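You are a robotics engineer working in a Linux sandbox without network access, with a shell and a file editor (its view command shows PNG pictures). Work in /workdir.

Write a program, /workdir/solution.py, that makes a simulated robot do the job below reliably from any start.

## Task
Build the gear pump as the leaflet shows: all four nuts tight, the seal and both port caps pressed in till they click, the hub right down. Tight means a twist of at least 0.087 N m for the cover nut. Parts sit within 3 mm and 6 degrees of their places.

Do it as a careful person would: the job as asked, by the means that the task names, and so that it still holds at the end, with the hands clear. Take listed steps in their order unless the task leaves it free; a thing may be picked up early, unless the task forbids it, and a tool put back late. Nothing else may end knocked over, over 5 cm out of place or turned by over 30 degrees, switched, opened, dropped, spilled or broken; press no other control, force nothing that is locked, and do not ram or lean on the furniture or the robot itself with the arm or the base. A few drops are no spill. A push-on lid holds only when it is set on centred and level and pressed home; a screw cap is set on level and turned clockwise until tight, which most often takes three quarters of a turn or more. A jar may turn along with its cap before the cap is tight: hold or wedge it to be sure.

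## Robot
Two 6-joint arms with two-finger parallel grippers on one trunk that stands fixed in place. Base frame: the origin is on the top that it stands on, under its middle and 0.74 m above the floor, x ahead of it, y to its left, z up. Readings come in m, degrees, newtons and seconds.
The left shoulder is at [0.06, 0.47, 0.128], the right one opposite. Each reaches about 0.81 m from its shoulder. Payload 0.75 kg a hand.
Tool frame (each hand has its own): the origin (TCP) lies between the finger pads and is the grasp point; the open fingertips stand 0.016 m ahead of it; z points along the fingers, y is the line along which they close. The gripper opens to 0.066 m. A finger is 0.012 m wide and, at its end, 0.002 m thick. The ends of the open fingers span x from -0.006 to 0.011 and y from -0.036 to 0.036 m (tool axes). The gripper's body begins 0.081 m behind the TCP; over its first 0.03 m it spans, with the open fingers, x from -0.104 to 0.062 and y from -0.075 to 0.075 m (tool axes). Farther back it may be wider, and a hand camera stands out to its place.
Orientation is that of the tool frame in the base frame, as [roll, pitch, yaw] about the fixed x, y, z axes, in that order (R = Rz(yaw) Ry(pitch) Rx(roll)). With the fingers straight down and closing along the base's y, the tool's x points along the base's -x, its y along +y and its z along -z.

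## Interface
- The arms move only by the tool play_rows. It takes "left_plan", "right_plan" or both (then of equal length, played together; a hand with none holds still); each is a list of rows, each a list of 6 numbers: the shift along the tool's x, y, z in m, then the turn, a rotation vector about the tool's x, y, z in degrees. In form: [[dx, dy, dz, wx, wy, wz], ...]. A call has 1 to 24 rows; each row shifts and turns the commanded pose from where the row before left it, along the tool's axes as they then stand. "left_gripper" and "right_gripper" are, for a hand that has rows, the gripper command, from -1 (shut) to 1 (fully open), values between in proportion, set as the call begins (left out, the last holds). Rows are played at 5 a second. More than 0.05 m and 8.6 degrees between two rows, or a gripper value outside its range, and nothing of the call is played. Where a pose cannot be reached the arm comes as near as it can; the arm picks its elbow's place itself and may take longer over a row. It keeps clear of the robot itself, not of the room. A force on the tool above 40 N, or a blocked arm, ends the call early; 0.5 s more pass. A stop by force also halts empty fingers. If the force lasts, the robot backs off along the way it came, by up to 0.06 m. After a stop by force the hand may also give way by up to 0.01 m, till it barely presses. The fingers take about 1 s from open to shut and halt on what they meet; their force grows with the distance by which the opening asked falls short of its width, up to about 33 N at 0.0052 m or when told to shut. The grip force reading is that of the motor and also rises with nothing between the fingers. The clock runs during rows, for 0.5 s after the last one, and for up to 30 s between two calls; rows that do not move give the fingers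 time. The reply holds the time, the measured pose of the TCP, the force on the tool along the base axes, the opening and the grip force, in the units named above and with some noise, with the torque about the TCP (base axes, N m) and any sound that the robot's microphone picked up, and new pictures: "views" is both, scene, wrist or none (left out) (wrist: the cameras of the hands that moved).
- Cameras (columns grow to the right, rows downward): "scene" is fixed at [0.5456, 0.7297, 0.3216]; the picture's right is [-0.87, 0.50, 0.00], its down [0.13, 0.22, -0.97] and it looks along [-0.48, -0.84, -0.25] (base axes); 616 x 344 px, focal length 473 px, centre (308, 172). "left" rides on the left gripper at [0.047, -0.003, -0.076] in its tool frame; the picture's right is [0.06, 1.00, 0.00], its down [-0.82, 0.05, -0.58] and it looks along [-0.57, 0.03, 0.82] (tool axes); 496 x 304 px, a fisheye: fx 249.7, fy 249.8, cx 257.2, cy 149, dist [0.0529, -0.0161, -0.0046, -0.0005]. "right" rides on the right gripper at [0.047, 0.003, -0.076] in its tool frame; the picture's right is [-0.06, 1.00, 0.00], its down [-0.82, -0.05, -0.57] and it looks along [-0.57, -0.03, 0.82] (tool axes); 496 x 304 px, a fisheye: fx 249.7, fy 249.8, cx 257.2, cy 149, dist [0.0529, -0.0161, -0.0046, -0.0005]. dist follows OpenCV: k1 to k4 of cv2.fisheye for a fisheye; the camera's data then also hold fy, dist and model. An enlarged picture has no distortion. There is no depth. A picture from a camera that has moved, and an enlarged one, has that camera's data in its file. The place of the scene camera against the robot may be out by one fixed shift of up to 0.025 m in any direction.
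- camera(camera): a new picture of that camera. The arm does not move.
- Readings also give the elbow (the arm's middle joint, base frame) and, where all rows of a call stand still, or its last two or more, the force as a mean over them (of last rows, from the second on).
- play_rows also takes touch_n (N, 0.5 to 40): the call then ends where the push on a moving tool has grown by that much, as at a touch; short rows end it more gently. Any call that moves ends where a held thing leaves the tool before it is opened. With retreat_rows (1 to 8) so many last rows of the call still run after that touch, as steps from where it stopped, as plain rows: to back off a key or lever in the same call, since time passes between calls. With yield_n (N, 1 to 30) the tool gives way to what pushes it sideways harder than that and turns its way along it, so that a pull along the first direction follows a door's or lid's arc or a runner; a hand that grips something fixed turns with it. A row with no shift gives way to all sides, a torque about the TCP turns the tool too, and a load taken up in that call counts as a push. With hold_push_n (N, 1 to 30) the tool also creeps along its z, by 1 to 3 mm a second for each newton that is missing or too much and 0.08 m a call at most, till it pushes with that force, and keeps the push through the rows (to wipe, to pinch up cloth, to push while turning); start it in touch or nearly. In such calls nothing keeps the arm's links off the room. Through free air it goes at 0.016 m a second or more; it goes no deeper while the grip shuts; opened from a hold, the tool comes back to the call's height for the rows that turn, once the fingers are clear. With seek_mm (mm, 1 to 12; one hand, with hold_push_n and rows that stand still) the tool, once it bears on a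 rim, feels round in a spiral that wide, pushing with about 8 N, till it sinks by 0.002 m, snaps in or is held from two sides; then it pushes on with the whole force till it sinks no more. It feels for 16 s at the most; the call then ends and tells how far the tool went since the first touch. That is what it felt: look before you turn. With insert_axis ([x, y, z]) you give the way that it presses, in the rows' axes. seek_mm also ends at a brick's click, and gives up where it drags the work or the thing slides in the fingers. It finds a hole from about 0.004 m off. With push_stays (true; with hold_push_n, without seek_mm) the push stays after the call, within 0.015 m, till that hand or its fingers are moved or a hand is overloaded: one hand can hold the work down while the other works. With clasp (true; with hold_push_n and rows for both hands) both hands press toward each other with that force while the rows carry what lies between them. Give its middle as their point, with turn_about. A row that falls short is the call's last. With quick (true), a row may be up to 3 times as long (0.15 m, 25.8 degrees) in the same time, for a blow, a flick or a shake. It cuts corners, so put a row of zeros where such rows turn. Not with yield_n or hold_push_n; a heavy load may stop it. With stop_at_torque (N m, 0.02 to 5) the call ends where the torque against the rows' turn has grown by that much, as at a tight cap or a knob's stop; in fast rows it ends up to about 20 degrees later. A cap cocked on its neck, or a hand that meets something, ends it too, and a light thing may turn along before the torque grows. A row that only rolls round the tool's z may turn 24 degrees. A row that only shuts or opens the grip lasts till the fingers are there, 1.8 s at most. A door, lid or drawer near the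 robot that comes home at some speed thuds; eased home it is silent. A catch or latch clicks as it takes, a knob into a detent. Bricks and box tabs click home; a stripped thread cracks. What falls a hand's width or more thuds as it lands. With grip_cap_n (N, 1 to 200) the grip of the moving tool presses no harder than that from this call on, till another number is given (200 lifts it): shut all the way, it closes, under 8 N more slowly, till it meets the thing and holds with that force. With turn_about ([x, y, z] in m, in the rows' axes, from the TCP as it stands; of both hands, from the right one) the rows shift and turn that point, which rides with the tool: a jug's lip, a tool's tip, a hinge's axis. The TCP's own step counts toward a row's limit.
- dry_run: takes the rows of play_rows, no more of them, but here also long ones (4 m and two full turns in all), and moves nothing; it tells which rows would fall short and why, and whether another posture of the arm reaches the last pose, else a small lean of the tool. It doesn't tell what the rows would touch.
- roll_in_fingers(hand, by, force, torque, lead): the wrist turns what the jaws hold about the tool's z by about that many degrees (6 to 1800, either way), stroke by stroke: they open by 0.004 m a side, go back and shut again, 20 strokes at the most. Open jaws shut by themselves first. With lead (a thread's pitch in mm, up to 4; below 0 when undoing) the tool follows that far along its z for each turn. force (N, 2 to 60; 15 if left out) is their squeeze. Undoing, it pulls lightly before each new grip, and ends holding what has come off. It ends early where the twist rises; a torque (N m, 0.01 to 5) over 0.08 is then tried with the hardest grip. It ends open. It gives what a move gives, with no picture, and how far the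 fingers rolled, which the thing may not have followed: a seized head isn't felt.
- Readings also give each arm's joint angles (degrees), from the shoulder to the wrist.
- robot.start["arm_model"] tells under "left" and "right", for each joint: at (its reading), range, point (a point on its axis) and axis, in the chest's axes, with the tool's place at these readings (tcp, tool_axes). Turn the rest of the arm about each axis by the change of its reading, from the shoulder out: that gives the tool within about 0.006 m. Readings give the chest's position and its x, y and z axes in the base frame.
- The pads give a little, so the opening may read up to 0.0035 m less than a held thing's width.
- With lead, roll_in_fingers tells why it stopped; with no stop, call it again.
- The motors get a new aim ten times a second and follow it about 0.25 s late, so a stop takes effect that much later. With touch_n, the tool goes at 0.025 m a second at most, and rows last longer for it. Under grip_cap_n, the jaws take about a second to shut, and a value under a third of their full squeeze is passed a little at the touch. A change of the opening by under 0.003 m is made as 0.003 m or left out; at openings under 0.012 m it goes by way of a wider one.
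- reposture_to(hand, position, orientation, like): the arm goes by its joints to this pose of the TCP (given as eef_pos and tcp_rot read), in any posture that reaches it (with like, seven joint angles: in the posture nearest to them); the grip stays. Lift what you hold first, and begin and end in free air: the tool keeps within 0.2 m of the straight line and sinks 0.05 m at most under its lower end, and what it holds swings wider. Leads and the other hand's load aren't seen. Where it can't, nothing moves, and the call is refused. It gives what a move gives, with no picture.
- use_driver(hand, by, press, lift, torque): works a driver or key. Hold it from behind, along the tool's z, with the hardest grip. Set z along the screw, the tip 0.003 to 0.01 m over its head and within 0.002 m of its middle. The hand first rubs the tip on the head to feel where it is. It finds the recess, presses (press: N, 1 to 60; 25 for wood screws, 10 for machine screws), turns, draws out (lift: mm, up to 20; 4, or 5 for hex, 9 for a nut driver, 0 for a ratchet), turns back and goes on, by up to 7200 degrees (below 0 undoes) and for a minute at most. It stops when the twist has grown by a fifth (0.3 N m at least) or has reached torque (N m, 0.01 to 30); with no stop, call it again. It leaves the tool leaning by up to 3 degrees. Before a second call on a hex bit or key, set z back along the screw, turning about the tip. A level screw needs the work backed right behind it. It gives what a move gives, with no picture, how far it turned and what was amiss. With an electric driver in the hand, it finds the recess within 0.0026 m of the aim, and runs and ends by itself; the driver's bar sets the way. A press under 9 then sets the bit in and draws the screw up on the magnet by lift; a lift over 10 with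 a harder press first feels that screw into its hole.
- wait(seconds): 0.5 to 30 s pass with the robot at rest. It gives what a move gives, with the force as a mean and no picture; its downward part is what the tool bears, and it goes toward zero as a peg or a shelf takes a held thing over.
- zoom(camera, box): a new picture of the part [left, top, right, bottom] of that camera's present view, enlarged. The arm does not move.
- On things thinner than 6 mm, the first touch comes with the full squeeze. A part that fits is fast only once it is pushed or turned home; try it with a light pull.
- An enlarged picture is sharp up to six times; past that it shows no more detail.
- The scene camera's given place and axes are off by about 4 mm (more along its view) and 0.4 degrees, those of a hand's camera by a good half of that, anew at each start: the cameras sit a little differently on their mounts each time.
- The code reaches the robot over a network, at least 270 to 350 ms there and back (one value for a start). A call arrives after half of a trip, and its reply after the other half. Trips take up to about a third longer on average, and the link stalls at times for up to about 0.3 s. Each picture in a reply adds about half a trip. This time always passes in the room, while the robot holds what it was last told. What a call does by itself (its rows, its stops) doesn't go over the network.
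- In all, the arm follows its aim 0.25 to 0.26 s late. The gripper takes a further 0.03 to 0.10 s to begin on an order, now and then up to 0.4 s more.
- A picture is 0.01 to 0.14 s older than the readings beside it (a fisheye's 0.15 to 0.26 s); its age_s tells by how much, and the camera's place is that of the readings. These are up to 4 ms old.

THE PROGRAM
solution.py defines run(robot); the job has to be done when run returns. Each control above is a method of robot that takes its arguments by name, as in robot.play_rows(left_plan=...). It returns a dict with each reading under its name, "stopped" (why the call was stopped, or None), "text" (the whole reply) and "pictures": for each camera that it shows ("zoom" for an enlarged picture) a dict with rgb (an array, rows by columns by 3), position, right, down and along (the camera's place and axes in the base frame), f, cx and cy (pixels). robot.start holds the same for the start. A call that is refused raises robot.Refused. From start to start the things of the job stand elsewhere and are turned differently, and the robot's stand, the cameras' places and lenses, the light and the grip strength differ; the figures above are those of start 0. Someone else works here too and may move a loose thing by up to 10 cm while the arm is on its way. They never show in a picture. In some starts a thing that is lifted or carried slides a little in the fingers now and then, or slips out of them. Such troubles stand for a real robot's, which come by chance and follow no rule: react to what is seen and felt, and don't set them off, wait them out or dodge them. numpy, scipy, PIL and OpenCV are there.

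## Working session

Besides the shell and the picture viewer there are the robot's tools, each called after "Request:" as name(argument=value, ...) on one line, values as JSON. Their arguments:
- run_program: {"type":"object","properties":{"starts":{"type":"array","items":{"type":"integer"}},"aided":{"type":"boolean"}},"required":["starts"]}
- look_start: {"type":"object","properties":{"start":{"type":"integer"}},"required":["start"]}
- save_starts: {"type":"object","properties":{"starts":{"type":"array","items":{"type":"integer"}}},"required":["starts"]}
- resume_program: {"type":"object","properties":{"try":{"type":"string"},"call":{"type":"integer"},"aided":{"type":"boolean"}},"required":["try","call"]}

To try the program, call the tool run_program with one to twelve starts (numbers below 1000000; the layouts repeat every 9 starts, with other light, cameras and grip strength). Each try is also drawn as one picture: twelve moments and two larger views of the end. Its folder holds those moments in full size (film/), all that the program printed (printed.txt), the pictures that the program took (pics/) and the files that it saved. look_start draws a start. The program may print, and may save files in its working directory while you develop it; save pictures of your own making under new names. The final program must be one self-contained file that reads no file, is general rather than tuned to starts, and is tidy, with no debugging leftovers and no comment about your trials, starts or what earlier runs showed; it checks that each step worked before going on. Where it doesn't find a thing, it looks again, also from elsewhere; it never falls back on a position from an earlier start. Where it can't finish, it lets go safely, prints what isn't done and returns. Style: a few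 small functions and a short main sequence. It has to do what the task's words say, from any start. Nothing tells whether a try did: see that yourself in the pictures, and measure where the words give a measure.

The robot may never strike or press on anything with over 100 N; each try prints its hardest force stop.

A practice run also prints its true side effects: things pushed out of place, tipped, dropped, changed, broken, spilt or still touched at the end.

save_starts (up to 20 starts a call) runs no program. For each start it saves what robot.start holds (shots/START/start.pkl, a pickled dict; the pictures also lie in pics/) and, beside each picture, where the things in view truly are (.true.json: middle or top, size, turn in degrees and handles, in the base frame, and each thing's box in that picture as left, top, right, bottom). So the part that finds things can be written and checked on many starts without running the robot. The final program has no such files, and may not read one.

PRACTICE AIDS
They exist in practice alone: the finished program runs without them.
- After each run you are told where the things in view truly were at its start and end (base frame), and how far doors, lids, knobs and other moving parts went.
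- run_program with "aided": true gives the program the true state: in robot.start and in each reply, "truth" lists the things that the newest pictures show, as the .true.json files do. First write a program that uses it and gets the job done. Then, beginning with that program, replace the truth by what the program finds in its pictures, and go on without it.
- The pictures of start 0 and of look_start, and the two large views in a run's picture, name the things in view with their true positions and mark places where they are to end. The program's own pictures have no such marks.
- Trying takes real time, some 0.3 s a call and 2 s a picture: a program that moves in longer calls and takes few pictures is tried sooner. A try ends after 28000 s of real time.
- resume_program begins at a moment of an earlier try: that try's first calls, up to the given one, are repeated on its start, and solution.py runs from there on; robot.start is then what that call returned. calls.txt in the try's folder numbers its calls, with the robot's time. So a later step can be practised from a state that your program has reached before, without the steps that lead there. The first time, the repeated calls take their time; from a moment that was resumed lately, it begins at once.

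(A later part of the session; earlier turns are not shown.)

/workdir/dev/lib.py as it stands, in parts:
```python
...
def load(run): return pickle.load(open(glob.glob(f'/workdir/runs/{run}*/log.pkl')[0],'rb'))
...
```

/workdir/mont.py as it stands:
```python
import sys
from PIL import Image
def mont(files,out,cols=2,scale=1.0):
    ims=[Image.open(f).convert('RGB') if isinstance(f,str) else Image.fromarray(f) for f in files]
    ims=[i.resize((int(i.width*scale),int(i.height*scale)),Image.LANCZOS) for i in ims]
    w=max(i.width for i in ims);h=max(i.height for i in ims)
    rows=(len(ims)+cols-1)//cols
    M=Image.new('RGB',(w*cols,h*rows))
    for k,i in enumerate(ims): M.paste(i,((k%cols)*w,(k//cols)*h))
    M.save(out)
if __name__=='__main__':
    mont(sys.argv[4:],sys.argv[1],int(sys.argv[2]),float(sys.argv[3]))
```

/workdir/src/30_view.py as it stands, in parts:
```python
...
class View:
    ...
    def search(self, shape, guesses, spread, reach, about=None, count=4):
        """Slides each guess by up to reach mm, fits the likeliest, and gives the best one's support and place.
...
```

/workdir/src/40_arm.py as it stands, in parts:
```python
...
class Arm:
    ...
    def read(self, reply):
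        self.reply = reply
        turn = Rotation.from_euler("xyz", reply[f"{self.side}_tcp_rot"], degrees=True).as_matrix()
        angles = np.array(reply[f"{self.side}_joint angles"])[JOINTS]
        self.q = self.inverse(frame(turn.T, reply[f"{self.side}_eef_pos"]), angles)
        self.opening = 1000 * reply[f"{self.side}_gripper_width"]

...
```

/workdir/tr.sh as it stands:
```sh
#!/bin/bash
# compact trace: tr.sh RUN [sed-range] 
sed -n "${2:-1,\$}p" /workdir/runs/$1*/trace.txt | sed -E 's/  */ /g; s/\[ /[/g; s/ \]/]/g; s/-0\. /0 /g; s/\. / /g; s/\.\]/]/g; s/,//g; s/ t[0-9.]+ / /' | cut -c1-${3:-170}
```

```bash
cd /workdir && cat > dev/a4.py <<'EOF'
from lib import *
for run,lo,hi in(('021_start4','STEP 6','STEP 7'),('021_start8','STEP 7','STEP 8')):
    L=load(run);T=open(glob.glob(f'/workdir/runs/{run}*/trace.txt')[0]).read()
    import re
    a=int(re.search(r'SNAP (\d+)\n'+lo,T)[1]);b=int(re.search(r'SNAP (\d+)\n'+hi,T)[1])
    for e in L['log'][a:b]:
        r=e['r'];s='right' if '6' in lo else 'left'
        if s+'_eef_pos' in r: p=np.array(r[s+'_eef_pos']);w=r[s+'_gripper_width']
        t=[t for t in r.get('truth',[]) if t['name'] in('wear plate','front cover') and norm(np.array(t['centre'])-p)<.04]
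        if t and w<.06: print(e['n'],e['call'],((np.array(t[0]['centre'])-p)*1e3).round(1),t[0]['yaw'],t[0].get('foot_top_z'),w)
print(t or r['truth'][0],[k for k in L['log'][889]['r']],L['log'][889]['r'].get('heard'))
EOF
cd dev; python3 a4.py; cd ..; ./tr.sh 021_start8 | awk '/^STEP 7/,/^STEP 9/' | grep -vE "look|SNAP" | tail -n +11 | cut -c1-105 | head -42
```

```text
203 play_rows [  4.3  -4.4 -11.6] 87.0 [0.016, 0.02] 0.0558
204 play_rows [  5.7  -5.4 -12.3] 86.0 [0.038, 0.043] 0.0558
205 play_rows [  4.5  -2.9 -13.1] 89.0 [0.117, 0.122] 0.0558
206 zoom [  4.5  -2.9 -13.1] 89.0 [0.117, 0.122] 0.0558
207 play_rows [  4.5  -2.7 -13.1] 90.0 [0.109, 0.113] 0.0558
208 play_rows [  4.9  -3.3 -13.4] 90.0 [0.104, 0.108] 0.0558
209 play_rows [  4.2  -3.  -13.6] 90.0 [0.104, 0.108] 0.0558
210 play_rows [  4.1  -2.7 -13.8] 90.0 [0.096, 0.101] 0.0558
211 play_rows [  4.2  -3.  -13.6] 90.0 [0.083, 0.087] 0.0558
212 play_rows [  4.   -2.8 -13.9] 90.0 [0.071, 0.076] 0.0558
213 play_rows [  3.9  -2.8 -13.3] 90.0 [0.061, 0.065] 0.0558
214 play_rows [  4.   -3.5 -13.3] 90.0 [0.103, 0.108] 0.0558
215 zoom [  4.   -3.5 -13.3] 90.0 [0.104, 0.108] 0.0558
216 play_rows [  3.8  -2.9 -13.1] 90.0 [0.104, 0.108] 0.0558
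217 play_rows [  4.6  -3.1 -13.5] 90.0 [0.104, 0.108] 0.0558
218 play_rows [  4.   -2.8 -13.1] 90.0 [0.103, 0.108] 0.0558
219 play_rows [  4.   -2.7 -13.3] 90.0 [0.096, 0.1] 0.0558
220 play_rows [  3.7  -3.4 -13.4] 90.0 [0.084, 0.088] 0.0558
221 play_rows [  3.7  -2.6 -13. ] 90.0 [0.071, 0.076] 0.0558
222 play_rows [  3.6  -2.9 -13.5] 90.0 [0.059, 0.063] 0.0558
223 play_rows [  3.7  -2.8 -13.5] 90.0 [0.056, 0.06] 0.0558
237 play_rows [  2.1   7.  -10.2] 92.0 [0.0, 0.02] 0.0559
238 play_rows [  1.    7.2 -10.1] 92.0 [0.022, 0.042] 0.0559
239 play_rows [  0.3   7.2 -10.2] 90.0 [0.108, 0.131] 0.0559
240 play_rows [  0.2   6.3 -10.2] 90.0 [0.108, 0.131] 0.0559
241 zoom [  0.2   6.3 -10.2] 90.0 [0.108, 0.131] 0.0559
242 play_rows [  1.2   6.6 -12.8] 90.0 [0.097, 0.119] 0.0559
243 play_rows [  0.5   6.8 -12.6] 90.0 [0.098, 0.12] 0.0559
244 play_rows [  1.1   6.2 -12.8] 90.0 [0.098, 0.12] 0.0559
245 play_rows [  0.7   6.2 -12.7] 90.0 [0.091, 0.112] 0.0559
246 play_rows [  1.5   6.4 -12.5] 90.0 [0.08, 0.101] 0.0559
247 play_rows [  1.6   6.8 -34.8] 90.0 [0.054, 0.058] 0.0559
248 play_rows [  1.5   7.1 -24.9] 90.0 [0.054, 0.058] 0.0559
249 play_rows [  1.4   7.1 -24.9] 90.0 [0.054, 0.058] 0.0559
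250 play_rows [  0.7   7.  -13.1] 90.0 [0.1, 0.121] 0.0559
251 zoom [  0.7   7.  -13.1] 90.0 [0.1, 0.121] 0.0559
252 play_rows [  0.7   6.3 -12.6] 90.0 [0.103, 0.124] 0.0559
253 play_rows [  0.2   6.1 -13.1] 90.0 [0.103, 0.123] 0.0559
254 play_rows [  0.9   6.3 -13.1] 90.0 [0.094, 0.115] 0.0559
255 play_rows [  1.    6.2 -12.8] 90.0 [0.082, 0.103] 0.0559
256 play_rows [  1.1   7.  -37.6] 90.0 [0.054, 0.058] 0.0559
257 play_rows [  1.    6.7 -26.1] 90.0 [0.054, 0.058] 0.0559
258 play_rows [  1.    7.  -25.1] 90.0 [0.054, 0.058] 0.0559
259 play_rows [  1.1   7.1 -25. ] 90.0 [0.054, 0.058] 0.0559
260 play_rows [  1.    6.4 -24.9] 90.0 [0.054, 0.058] 0.0559
{'name': 'drive gear', 'centre': [0.115, 0.002, 0.062], 'size': [0.03, 0.03, 0.081], 'yaw': 90.0, 'tilt': 1, 'foot_top_z': [0.021, 0.102]} ['stopped', 'text', 'clock', 'left_eef_pos', 'left_tcp_rot', 'left_force', 'left_wrist_torque', 'left_gripper_width', 'left_grasp_force', 'left_joint angles', 'left_elbow', 'right_eef_pos', 'right_tcp_rot', 'right_force', 'right_wrist_torque', 'right_gripper_width', 'right_grasp_force', 'right_joint angles', 'right_elbow', "right joints allow a turn about the tool's z of", 'chest position', 'chest axes', 'heard', 'truth', 'pictures'] snap
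 234 l ARR [9.2 176.9 22.5] err [-0.2 -0.5 0.4] [-0.2 0.1 0.1] F [1.0 -1.4 1.6] w 66.0 
 search@235 COVER [8.9 179.9 -0.6 1.5] d [-0.2 0 0 -0.1 0 -0.1] sup 0.94
 236 l mv [9 176.9 3.4] err [-0.6 -0.8 0.6] [-0.2 0 0.2] F [-0.2 -1.1 1.8] w 66.0 
 237 grip 0.0 -> w 55.9 f 30.6 [8.3 176.9 3.2]
 238 l mv [9 176.9 28.4] err [0.1 2.8 -3.4] [0.6 -0.1 0.3] F [-0.5 0.2 -7.0] w 55.9 
 240 l mv [108.4 9.3 118.5] err [0.7 4.5 -7.1] [1.5 0.2 -0.1] F [-1.2 5.3 -3.8] w 55.9 
 fit@241 COVER [109.2 16.9 107.5 -0.9] d [0 0.1 -0.1 -0.1 0.1 -0.1] sup 0.89
 search@241 COVER [109.2 16.9 107.5 -0.9] d [0 0.1 -0.1 -0.2 0.1 -0.1] sup 0.89
 244 l ARR [108.4 9.1 105.6] err [-0.1 0.4 -1.7] [0.2 0 0.1] F [0.5 -2.2 0.5] w 55.9 
 245 l mv [108.4 9.1 97.3] err [-0.6 0.4 -0.6] [0 0 -0] F [0.6 -2.0 -0.1] w 55.9 
 246 l mv [108.4 9.1 85.2] err [-0.4 -0.7 0.3] [0 -0.1 -0.1] F [-0.2 -0.7 0.2] w 55.9 
 247 l mv [108.4 9.1 73.1] err [-0.4 0 -0.2] [0 -0.1 0] F [-0.2 -0.9 1.5] w 55.9 
 248 l mv [108.4 9.1 61] err [-0.3 -0.3 2] [-0.1 -0.1 0.1] F [1.8 -3.3 8.3] w 55.9 
 249 l mv [108.4 9.1 59.6] err [-0.2 -0.3 3.4] [-0.2 -0.1 0.1] F [1.8 -1.4 10.1] w 55.9 
 250 l mv [108.4 9.1 109.6] err [-0.7 1.7 -4.4] [0.4 0 0] F [-0.1 0.7 -6.4] w 55.9 
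 fit@251 COVER [107.7 14 98.6 -0.4] d [0 0 -2.7 0 0 0.2] sup 0.89
 search@251 COVER [107.8 13.9 98.3 -0.4] d [0 -0.1 -3 -0.1 0 0.2] sup 0.9
 253 l ARR [109.7 9.1 108.3] err [0.7 0.4 -0.1] [-0.1 -0.2 0.1] F [0.4 -0.8 0.2] w 55.9 
 254 l mv [109.7 9.1 100.1] err [0 0.3 -0.9] [0 -0.1 0.1] F [0.7 -1.8 0.0] w 55.9 
 255 l mv [109.7 9.1 88] err [-1.1 0.5 -0.1] [-0.1 -0.1 -0] F [-0.3 -0.9 0.4] w 55.9 
 256 l mv [109.7 9.1 75.9] err [-1.1 -0.2 -0.1] [0 -0.1 0] F [0.2 -0.8 1.1] w 55.9 
 257 l mv [109.7 9.1 63.8] err [-1 0.2 0.5] [0 -0.1 0.1] F [0.4 -1.8 -0.5] w 55.9 
 258 l mv [109.7 9.1 62.3] err [-1 -0.1 0.9] [-0.1 -0.1 0.1] F [0.3 -2.0 4.7] w 55.9 
 259 l mv [109.7 9.1 62.3] err [-1.1 -0.2 0.8] [-0.1 0 0.2] F [0.4 -5.1 10.2] w 55.9 {'push': 6}
 260 l mv [109.7 9.1 63.1] err [-1 0.5 -0.1] [0.1 0 0.2] F [-0.5 4.0 0.6] w 55.9 
 261 grip 64.0 -> w 63.9 f 0.0 [109.3 9.6 63.1]
 262 l mv [109.7 9.1 115] err [-1.1 1.1 -0.3] [0 -0.1 0.1] F [0.2 0.3 -4.4] w 63.9 
 263 l mv [108.4 22.3 115] err [-1.4 -1.2 2.6] [-0.3 -0.1 -0.4] F [0.8 -8.7 0.2] w 63.9 
 search@264 COVER [108.6 13.1 56.4 -0.5] d [0.1 0.8 -21.3 0 -0.1 0.1] sup 0.86
CHECK front cover 0.86 [0.11 0.79 0.73 0 -0.08 0.15]
STEP 8 washer t 660.7
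 265 l mv [117.9 169.1 45.8] err [2.3 -1 4.1] [-0.3 -0.2 0] F [0.0 -1.5 2.3] w 63.9 
 search@266 WASHER [117.6 169.6 17.8 -0.7] d [-0.3 0.5 -0.2 0 0 0] sup 0.93
 267 l mv [117.6 166.6 37.6] err [1.7 -1.1 3.9] [-0.5 -0.2 -0.1] F [1.0 -0.1 1.5] w 28.9 
 270 l ARR [117.6 166.6 23.6] err [0 -1.3 0.8] [0 -0.1 -0.1] F [1.0 -1.5 2.8] w 28.9 
 search@271 WASHER [117.8 169.7 17.2 -0.7] d [0.2 0.1 -0.6 0.1 0 0] sup 0.87
 272 l mv [117.8 166.7 16.2] err [-0.5 -0.5 1.1] [0.1 -0.1 -0.2] F [0.1 -1.5 2.4] w 28.9 
 273 grip 0.0 -> w 15.5 f 31.4 [117.2 165.6 17.1]
 274 l mv [117.8 166.7 41.2] err [-0.6 1.2 -0.5] [0.2 0 -0.1] F [-0.4 0.4 -4.5] w 15.5 
 275 l mv [126.9 45 105.6] err [-0.5 0.5 0.5] [-0.1 0.1 -0.1] F [-0.2 -1.9 2.7] w 15.5 
 fit@276 WASHER [126.2 49.4 106.2 0.4] d [-0.2 -0.2 0 0 0 0.1] sup 0.7
 search@276 WASHER [126.2 48 103.9 0.1] d [-0.2 -1.5 -2.3 -4 0 -0.2] sup 0.76
```

```bash
cd /workdir && ./tr.sh 021_start8 | awk '/^STEP 8/,/^STEP 12/' | awk '/^STEP/{h=0} /grip 0.0/{h=1} /grip 24/{h=0} h' | grep -E "ARR| mv " | grep -v "\[11[0-9]" | sed -E 's/\] \[[-0-9. ]*\] F/] F/; s/ w 15.*//' | cut -c1-105 | head -34
```

```text
 275 l mv [126.9 45 105.6] err [-0.5 0.5 0.5] F [-0.2 -1.9 2.7]
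 277 l ARR [127.1 45.1 92.6] err [0.4 -0.2 -0.1] F [0.8 -0.4 2.3]
 278 l mv [127.1 45.1 84.4] err [-0.1 -0.2 6.4] F [0.0 1.4 13.0]
 279 l mv [127.1 45.1 96.6] err [-0.4 0.3 -1.1] F [0.0 1.6 -3.5]
 281 l ARR [128.1 45.4 93.2] err [0.3 -0.3 0.1] F [1.5 -1.7 1.7]
 282 l mv [128.1 45.4 85] err [0.2 -1 7.1] F [0.1 -0.6 13.7]
 283 l mv [128.1 45.4 97.2] err [-0.1 0.8 -2.8] F [1.5 1.0 -2.1]
 287 l ARR [126.3 46.6 93.6] err [0.9 0.3 0.4] F [1.6 -0.8 2.9]
 288 l mv [126.3 46.6 85.4] err [0.1 -0.1 -0.3] F [1.4 -2.6 1.7]
 289 l mv [126.3 46.6 79.6] err [0.3 -0.1 0.7] F [0.6 -1.2 2.9]
 303 l mv [90 -26.7 104.9] err [-1.1 0.4 -3] F [0.4 -1.5 2.6]
 307 l ARR [90.1 -26.8 92] err [-0.3 -0.5 -0.7] F [1.3 -1.0 3.7]
 308 l mv [90.1 -26.8 83.7] err [-0.3 0 6.8] F [1.6 -0.3 13.1]
 309 l mv [90.1 -26.8 96] err [-1.6 -0.8 -0.8] F [0.6 -1.1 -2.1]
 312 l ARR [91.2 -26.7 92.2] err [0.2 -0.5 -0.5] F [0.2 -1.4 2.3]
 313 l mv [91.2 -26.7 83.9] err [-1.1 0.3 6.4] F [-0.3 -0.2 14.4]
 314 l mv [91.2 -26.7 96.2] err [-1.2 0.8 -3.7] F [0.7 1.5 -3.5]
 316 l ARR [89.4 -25.6 92.3] err [0.5 -0.1 -0.2] F [1.0 -1.9 2.3]
 317 l mv [89.4 -25.6 84] err [0.7 -0.5 0.2] F [0.0 -1.9 2.7]
 318 l mv [89.4 -25.6 78.3] err [0.5 -0.4 -0.1] F [-0.2 -1.4 2.4]
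 332 l mv [90.9 46.7 105.5] err [-1.3 -1.3 -3] F [0.2 -2.1 3.1]
 335 l ARR [91 46.6 92.5] err [-0.3 0 -1] F [0.3 -1.3 7.1]
 336 l mv [91 46.6 84.3] err [-1 0.4 -2.6] F [0.9 -0.4 3.2]
 337 l mv [91 46.6 78.5] err [-0.6 0.3 0.1] F [0.2 0.5 11.8]
 352 l mv [126 -27.1 105.5] err [-2.9 -1.4 -8] F [0.5 -2.1 1.9]
 356 l ARR [126.1 -27.4 92.5] err [-0.2 -0.7 -1.3] F [1.4 -2.2 9.0]
 357 l mv [126.1 -27.4 84.3] err [0.1 -0.2 6.1] F [-0.1 0.9 15.1]
 358 l mv [126.1 -27.4 96.5] err [-2.2 -0.5 -1.2] F [0.1 4.7 -3.2]
 362 l ARR [127.3 -27.2 93] err [-0.1 -0.5 -0.3] F [0.3 0.0 2.7]
 363 l mv [127.3 -27.2 84.8] err [-0.4 -1 6.4] F [0.6 -1.0 12.1]
 364 l mv [127.3 -27.2 97] err [-0.9 -0.6 0] F [0.5 3.0 -3.0]
 368 l ARR [125.5 -26 93.2] err [0.7 -0.5 -0.1] F [-0.7 -1.9 2.0]
 369 l mv [125.5 -26 85] err [0.5 -0.5 1.3] F [1.9 -1.9 2.8]
 370 l mv [125.5 -26 79.2] err [0.2 -0.4 0.9] F [1.3 -1.6 3.4]
```

```bash
cd /workdir; ls; wc -l src/*; cat src/00_head.py src/10_shape.py
```

```text
__pycache__
build.sh
dev
mont.py
pics
runs
shots
solution.py
src
start0
tr.sh
   64 src/00_head.py
   69 src/10_shape.py
   88 src/20_parts.py
  153 src/30_view.py
  228 src/40_arm.py
   74 src/50_survey.py
  305 src/60_job.py
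  981 total
"""Builds the gear pump. Lengths are in mm, angles in degrees, poses are 4 x 4 matrices."""
from dataclasses import dataclass, field

import cv2
import numpy as np
from numpy.linalg import inv, norm
from scipy.spatial import ConvexHull
from scipy.spatial.transform import Rotation


class Trouble(Exception):
    """A step did not work out."""


# ---------------------------------------------------------------- geometry

def pose(x=0.0, y=0.0, z=0.0, wx=0.0, wy=0.0, wz=0.0):
    """A shift and a rotation vector as a pose."""
    matrix = np.eye(4)
    matrix[:3, :3] = cv2.Rodrigues(np.radians([wx, wy, wz]))[0]
    matrix[:3, 3] = x, y, z
    return matrix


def unpose(matrix):
    return np.r_[matrix[:3, 3], Rotation.from_matrix(matrix[:3, :3]).as_rotvec(degrees=True)]


def frame(axes, origin):
    """The pose with these (rounded) axes and this origin, which is given in metres."""
    u, _, v = np.linalg.svd(np.array(axes, float).T)
    matrix = pose(*np.multiply(origin, 1000))
    matrix[:3, :3] = u @ v
    return matrix


def apply(matrix, points):
    return np.asarray(points, float) @ matrix[:3, :3].T + matrix[:3, 3]


def yaw(matrix):
    return np.degrees(np.arctan2(matrix[1, 0], matrix[0, 0]))


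def wrap(angle, period=360):
    return (angle + period / 2) % period - period / 2


def polar(radius, angle):
    return np.stack([radius * np.cos(np.radians(angle)), radius * np.sin(np.radians(angle))], -1)


def level(matrix):
    return pose(*matrix[:3, 3], wz=yaw(matrix))


def variants(place, turns=(0,), rises=(0,)):
    return [pose(z=rise) @ place @ pose(wz=turn) for turn in turns for rise in rises]


def first(items):
    return items[0]


# ---------------------------------------------------------------- shapes

def line(a, b, step=2.0):
    """Samples of a straight edge: rows of a point and the edge's direction there."""
    a, b = np.array(a, float), np.array(b, float)
    count = int(np.clip(norm(b - a) / step, 2, 24))
    share = (np.arange(count)[:, None] + 0.5) / count
    return np.c_[a + (b - a) * share, np.tile((b - a) / norm(b - a), (count, 1))]


def ring(radius, z, x=0.0, y=0.0, arc=(0, 360)):
    count = int(np.clip(4 * radius, 16, 48) * (arc[1] - arc[0]) / 360)
    angle = arc[0] + (arc[1] - arc[0]) * (np.arange(count) + 0.5) / count
    return np.c_[polar(radius, angle) + (x, y), np.full(count, z), polar(1, angle + 90), np.zeros(count)]


def path(corners, z, step=2.0):
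    return np.vstack([line((*a, z), (*b, z), step) for a, b in zip(corners, corners[1:])])


def outline(hx, hy, z, corner, x=0.0, y=0.0):
    """The four sides of a rectangle, without its rounded corners."""
    sides = [line((x + s * hx, y - hy + corner, z), (x + s * hx, y + hy - corner, z), 3) for s in (1, -1)]
    ends = [line((x - hx + corner, y + s * hy, z), (x + hx - corner, y + s * hy, z), 3) for s in (1, -1)]
    return np.vstack(sides + ends)


def four(x, y):
    return [(x, y), (-x, -y), (-x, y), (x, -y)]


def prism(corners, z0, z1):
    return np.array([(x, y, z) for x, y in corners for z in (z0, z1)])


class Shape:
    """What a camera can see of a thing: sharp edges, upright rods (x, y, radius, z0, z1) and convex blocks."""

    def __init__(self, edges, rods=(), blocks=(), period=360):
        self.edges, self.rods, self.period = np.vstack(edges), rods, period
        bodies = [prism(polar(r - 0.15, np.arange(0, 360, 20)) + (x, y), z0, z1) for x, y, r, z0, z1 in rods]
        self.hulls = [ConvexHull(body).equations for body in bodies + list(blocks)]
        self.radius = norm(self.edges[:, :2], axis=1).max()
        self.top = self.edges[:, 2].max()

    def hides(self, eye, points):
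        """Which points lie behind this shape as seen from the eye (all in the shape's frame)."""
        hidden = np.zeros(len(points), bool)
        for hull in self.hulls:
            depth = hull[:, :3] @ eye + hull[:, 3] + 0.25
            slope = (points - eye) @ hull[:, :3].T + 1e-9
            cut = -depth / slope
            hidden |= np.where(slope < 0, cut, 0).max(1) < np.where(slope > 0, cut, 1).min(1).clip(max=1)
        return hidden

    def samples(self, eye):
        """The edges and the rods' flanks that can be seen from the eye."""
        rows = [self.edges]
        for x, y, radius, z0, z1 in self.rods:
            away = np.hypot(eye[0] - x, eye[1] - y)
            if away > 2 * radius:
                toward = np.degrees(np.arctan2(eye[1] - y, eye[0] - x))
                for side in (1, -1):
                    foot = polar(radius, toward + side * np.degrees(np.arccos(radius / away))) + (x, y)
                    rows.append(line((*foot, z0), (*foot, z1), 1 + (z1 - z0) / 12))
        rows = np.vstack(rows)
        return rows[~self.hides(eye, rows[:, :3])]
```

```bash
cd /workdir; cat src/20_parts.py src/30_view.py
```

```text
# ---------------------------------------------------------------- the things of the job

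TIP, OPEN = 16.0, 66.0
STUDS = four(18, 37)
DOWEL_X, GEAR_Y, PORT_X, PORT_Y = 20.5, 13.4, 14.1, 12.7
STUD_TOP, SHAFT_TOP = 63.0, 72.0


def slab(height, holes, period=180):
    """One layer of the pump. The holes' dark edges lie at the foot of their chamfers."""
    edges = [outline(28, 47, height - 0.5, 7)] + [ring(3.4, height - 0.8, x, y) for x, y in STUDS]
    return Shape(edges + holes, blocks=[prism(four(28, 47), 0, height - 1)], period=period)


def dowel_holes(z):
    return [ring(4.25, z, x) for x in (DOWEL_X, -DOWEL_X)]


def teeth(z):
    return [line((*polar(10.2, a + s * 7.5), z - 0.5), (*polar(14.6, a + s * 1.8), z - 0.5), 1.4)
            for a in range(0, 360, 30) for s in (1, -1)]


def hub():
    jaws = [polar(np.array([7.95, 14.45, 14.45, 14.45, 7.95, 7.95]), np.array([-19, -21.5, 0, 21.5, 19, -19]) + a)
            for a in (90, 210, 330)]
    edges = [ring(14.65, 14.1), ring(5.15, 14.5), line((-2.6, 3.8, 14.1), (2.6, 3.8, 14.1), 0.6)]
    return Shape(edges + [path(jaw, 21.8, 1.1) for jaw in jaws], blocks=[prism(jaw, 15, 21) for jaw in jaws])


def tray(hx, hy, height):
    screws = [ring(4.12, height + 1, s * (hx - 8.1), -s * (hy - 8.2)) for s in (1, -1)]
    return Shape([outline(hx, hy, height, 6)] + screws, period=180)


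def cap(radius):
    return Shape([ring(radius, 15.2), ring(radius, 5.1)], [(0, 0, radius, 5.1, 15.2)], period=0)


def finger(opening, side, up):
    """The corners of one finger's cross-section that far up from its tip, in the tool's frame."""
    inner, outer = opening / 2 - 0.12 + 0.105 * up, opening / 2 + 1.43 + 0.458 * up
    return np.array([(x, side * y, TIP - up) for x in (-1.46 - 0.372 * up, 8.52 + 0.194 * up) for y in (inner, outer)])


def fingers(opening):
    """The fingers as the hand's camera sees them: their bare outline, and as something that blocks the view."""
    edges, blocks = [], []
    for side in (1, -1):
        tip, waist, root = (finger(opening, side, up) for up in (0, 25, 75))
        edges += [line(tip[0], tip[2], 0.8), line(tip[0], waist[0]), line(tip[3], waist[3])]
        blocks.append(np.vstack([tip, root, root + (0, side * 30, 0)]))
    return Shape(edges), Shape(edges, blocks=blocks)


FIXTURE = Shape(
    [outline(46.04, 64.53, -20.9, 7)]
    + [outline(7.7, 3.66, -11.64, 1, x, y) for x, y in four(10.42, 51.47)]
    + [outline(3.66, 7.7, -11.64, 1, x, y) for x, y in four(32.48, 29.43)]
    + [ring(3.97, 0, x) for x in (DOWEL_X, -DOWEL_X)] + [ring(6.08, 0, 0, y) for y in (GEAR_Y, -GEAR_Y)]
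    + [ring(1.87, STUD_TOP, x, y) for x, y in STUDS],
    [(x, y, 2.86, 0, STUD_TOP - 1) for x, y in STUDS], [prism(four(28, 47), -20, -0.5)], period=180)
FIXTURE_Z = 30.0

PLATE = slab(4, dowel_holes(3.2) + [ring(6.3, 3.2, 0, y) for y in (GEAR_Y, -GEAR_Y)])
CASE = slab(20, dowel_holes(19.2) + [ring(15.6, 19.1, 0, s * GEAR_Y, (90 * s - 142, 90 * s + 142)) for s in (1, -1)])
COVER = slab(20, [ring(r, 20, -PORT_X, PORT_Y) for r in (7.3, 9.5)] + [ring(r, 20, PORT_X, PORT_Y) for r in (8.3, 10.5)]
             + [ring(11.3, 19.5, 0, -GEAR_Y)], period=360)
DOWEL = Shape([ring(3.2, 48), ring(4, 47.2)], [(0, 0, 4, 1, 47)], period=0)
IDLER = Shape(teeth(34) + [ring(4.9, 46), ring(6, 44.9)], [(0, 0, 6, 34, 45)], period=30)
DRIVE = Shape(teeth(34) + [ring(5, 80.3, arc=(145, 395)), line((-3, 4, 80.3), (3, 4, 80.3), 1), ring(6, 66.3)],
              [(0, 0, 6, 34, 66), (0, 0, 5, 67, 80)])
WASHER = Shape([ring(8.32, 2.8), ring(3.14, 2.6)], period=0)
NUT = Shape([path(polar(5.6, np.arange(0, 361, 60)), 8.5, 1), ring(3.26, 8.8)], period=60)
RED_CAP, BLUE_CAP = cap(7.82), cap(8.81)
SEAL = Shape([ring(11.04, 15.2), ring(6.33, 15.55)], [(0, 0, 11.04, 6, 15)], period=0)
HUB, HUB_FLAT = hub(), Shape([line((-2.6, 3.8, 14.1), (2.6, 3.8, 14.1), 0.3)])

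GEAR_TRAY, NUT_TRAY, CAP_TRAY = tray(51.5, 94.4, 18), tray(41.8, 93.9, 7.3), tray(20.12, 52.3, 14)
SLOTS = {
    GEAR_TRAY: [(DOWEL, pose(-24.5, -32.25, 4)), (DOWEL, pose(-24.5, 32.25, 4)), (DRIVE, pose(24.5, -64.5, 4)),
                (IDLER, pose(24.5, 0, 4)), (SEAL, pose(24.5, 64.5, 12))],
    NUT_TRAY: [(WASHER, pose(-22, y, 16)) for y in (-69, -23, 23, 69)],
    CAP_TRAY: [(RED_CAP, pose(0, -25, 10)), (BLUE_CAP, pose(0, 25, 10))],
}
PEGS = [(22, y) for y in (-69, -23, 23, 69)]


# ---------------------------------------------------------------- seeing

def sample(image, pixels):
    pixels = pixels.astype(np.float32)
    return cv2.remap(image, pixels[..., 0], pixels[..., 1], cv2.INTER_LINEAR)


def gradients(rgb, blur):
    """The colour gradient's tensor, the level of its noise, and the edges' directions as doubled angles."""
    smooth = cv2.GaussianBlur(16 * np.sqrt(rgb.astype(np.float32)), (0, 0), blur)
    gx, gy = cv2.Sobel(smooth, -1, 1, 0) / 8, cv2.Sobel(smooth, -1, 0, 1) / 8
    xx, xy, yy = (gx * gx).sum(2), (2 * gx * gy).sum(2), (gy * gy).sum(2)
    noise = 1.5 + 4 * float(np.median(xx + yy))
    return np.dstack([xx, xy, yy]), noise, np.dstack([xx - yy, xy]) / (xx + yy + noise)[..., None]


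class View:
    """An enlarged picture from a hand's camera, with the camera's pose and what stands in its way."""

    def __init__(self, picture, q, hand, screens):
        self.rgb, self.q, self.hand, self.screens = picture["rgb"], q, hand, list(screens)
        self.tool = self.camera = np.eye(4)
        self.focal, self.centre = picture["f"], np.array([picture["cx"], picture["cy"]]) - 0.5
        self.tensor, self.noise, self.field = gradients(self.rgb, np.clip(self.focal / 900, 0.8, 1.6))

    def project(self, place, points):
        seen = apply(inv(self.camera) @ place, points)
        return self.focal * seen[..., :2] / seen[..., 2:].clip(min=1) + self.centre

    def scale(self, place):
        """Pixels per mm at that place."""
        return self.focal / max((inv(self.camera) @ place)[2, 3], 30)

    def shows(self, place, points):
        pixels = self.project(place, points)
        keep = ((pixels > 3) & (pixels < np.array(self.rgb.shape[1::-1]) - 4)).all(1)
        for screen, at in [(self.hand, self.tool), *self.screens]:
            keep[keep] = ~screen.hides(apply(inv(at), self.camera[:3, 3]), apply(inv(at) @ place, points[keep]))
        return keep

    def visible(self, shape, place):
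        rows = shape.samples(apply(inv(place), self.camera[:3, 3]))
        return rows[self.shows(place, rows[:, :3])]

    def normals(self, place, rows):
        pixels = self.project(place, rows[:, :3])
        along = self.project(place, rows[:, :3] + 0.1 * rows[:, 3:]) - pixels
        return pixels, along[:, ::-1] * (1, -1) / (norm(along, axis=1)[:, None] + 1e-9)

    def support(self, shape, place):
        """How well the picture bears out the shape at that place: about 0 for not at all, up to 1."""
        rows = self.visible(shape, place)
        if len(rows) < 12:
            return 0.0
        pixels, normal = self.normals(place, rows)
        return float((sample(self.field, pixels[None])[0] * doubled(normal)).sum(1).mean())

    def offsets(self, pixels, normal, width):
        """How far along each normal the picture's edges lie, and how much that counts."""
        steps = np.arange(-2.5 * width - 1, 2.5 * width + 1.01, 0.5)
        tensor = sample(self.tensor, pixels[:, None] + steps[:, None] * normal[:, None])
        across = (tensor * np.c_[normal[:, 0] ** 2, normal.prod(1), normal[:, 1] ** 2][:, None]).sum(2)
        strength = ((2 * across - tensor[..., 0] - tensor[..., 2]).clip(min=0)
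                    / (tensor[..., 0] + tensor[..., 2] + self.noise))[:, 1:-1]
        ridge = cv2.blur(np.sqrt(across.clip(min=0)), (3, 1))
        before, here, after = ridge[:, :-2], ridge[:, 1:-1], ridge[:, 2:]
        peak = (here > before) & (here >= after)
        where = steps[1:-1] + peak * 0.25 * (before - after) / (before - 2 * here + after - 1e-9)
        weight = peak * strength * here ** 0.5 * np.exp(-0.5 * (where / width) ** 2)
        total = weight.sum(1) + 1e-9
        return (weight * where).sum(1) / total, total / (total + 0.7)

    def fit(self, shape, place, spread, slack=1.0, about=None):
        """Fits the shape to the edges within slack mm, and gives its place and the picture's information matrix.

        The spread says how far each of the six numbers may be off, in the shape's own frame or in that of about.
        """
        about = place if about is None else about
        inside = inv(about) @ place
        shift, prior = np.zeros(6), np.diag(1 / np.square(spread, dtype=float))
        information = np.zeros((6, 6))
        for width in np.r_[np.geomspace(max(slack * self.scale(place), 1.2), 1.0, 9), 1.0, 1.0, 1.0]:
            now = about @ pose(*shift)
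            rows = self.visible(shape, now @ inside)
            if len(rows) < 12:
                break
            pixels, normal = self.normals(now @ inside, rows)
            offset, weight = self.offsets(pixels, normal, width)
            slopes = np.stack([((self.project(now @ pose(*step) @ inside, rows[:, :3]) - pixels) * normal).sum(1) / 0.01
                               for step in 0.01 * np.eye(6)], 1)
            weighted = slopes.T * weight / (width ** 2 + 3)
            information = weighted @ slopes
            shift += np.linalg.solve(information + prior, weighted @ offset - prior @ shift)
        return about @ pose(*shift) @ inside, information

    def search(self, shape, guesses, spread, reach, about=None, count=4):
        """Slides each guess by up to reach mm, fits the likeliest, and gives the best one's support and place.

        The guesses slide in the level plane, or in the x-y plane of about.
        """
        step = max(reach / 12, 0.4)
        blurred = cv2.GaussianBlur(self.field, (0, 0), max(0.6 * step * self.scale(guesses[0]), 0.5))
        ticks = np.arange(-reach, reach + 0.01, step)
        shifts = np.array([(x, y, 0) for x in ticks for y in ticks]) @ (np.eye(3) if about is None else about[:3, :3].T)
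        leads = []
        for guess in guesses:
            rows = self.visible(shape, guess)
            if len(rows) >= 12:
                rows = rows[np.unique(np.linspace(0, len(rows) - 1, 160).astype(int))]
                pixels = self.project(np.eye(4), shifts[:, None] + apply(guess, rows[:, :3]))
                score = (sample(blurred, pixels) * doubled(self.normals(guess, rows)[1])).sum(2).mean(1)
                leads.append((score.max(), pose(*shifts[score.argmax()]) @ guess))
        places = [self.fit(shape, place, spread, 2 * step, about)[0] for _, place in sorted(leads, key=first)[-count:]]
        return max([(self.support(shape, place), place) for place in places], key=first, default=(0.0, guesses[0]))


def doubled(normal):
    return np.c_[normal[:, 0] ** 2 - normal[:, 1] ** 2, 2 * normal.prod(1)]


def sweep(views, shape, height, centre, reach, count=3):
    """The likeliest places of an upright shape at that height within reach of the centre, by its largest flat face."""
    cell = np.clip(shape.radius / 20, 0.35, 2.0)
    levels = shape.edges[:, 2]
    face = levels[(abs(levels[:, None] - levels) < 1.6).dot(norm(shape.edges[:, :2], axis=1) ** 2).argmax()]
    rows = shape.edges[abs(levels - face) < 1.6]
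    ticks = np.arange(-reach - shape.radius, reach + shape.radius, cell)
    grid = np.dstack([*np.meshgrid(ticks + centre[0], ticks + centre[1]), np.full((len(ticks),) * 2, height + face)])
    total, weights = 0, 1e-9
    for view in views:
        shown = view.shows(np.eye(4), grid.reshape(-1, 3)).reshape(grid.shape[:2])
        weight = cv2.erode(shown.astype(np.float32), np.ones((5, 5))) / norm(grid - view.camera[:3, 3], axis=2) ** 4 * 1e10
        smooth = cv2.GaussianBlur(view.rgb, (0, 0), max(0.4 * cell * view.scale(pose(*centre[:2], height)), 0.3))
        total = total + gradients(sample(smooth, view.project(np.eye(4), grid)), 0.7)[2] * weight[..., None]
        weights = weights + weight
    field = cv2.GaussianBlur((total / weights[..., None]).astype(np.float32), (0, 0), 0.8)
    half = int(shape.radius / cell) + 2
    best, turns = np.full(grid.shape[:2], -1.0), np.zeros(grid.shape[:2])
    for turn in np.arange(0, max(shape.period, 1), 4):
        kernel = np.zeros((2 * half + 1, 2 * half + 1, 2), np.float32)
        spots = np.rint(apply(pose(wz=turn), rows[:, :3]) / cell).astype(int) + half
        np.add.at(kernel, (spots[:, 1], spots[:, 0]), doubled(apply(pose(wz=turn + 90), rows[:, 3:])) / len(rows))
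        score = sum(cv2.filter2D(field[..., k], -1, kernel[..., k], borderType=cv2.BORDER_CONSTANT) for k in (0, 1))
        turns[score > best] = turn
        best = np.maximum(best, score)
    found = []
    for _ in range(count):
        spot = np.unravel_index(best.argmax(), best.shape)
        found.append((best[spot], pose(*grid[spot][:2], height, wz=turns[spot])))
        best[norm(grid - grid[spot], axis=2) < 0.6 * shape.radius] = -1
    return found
```

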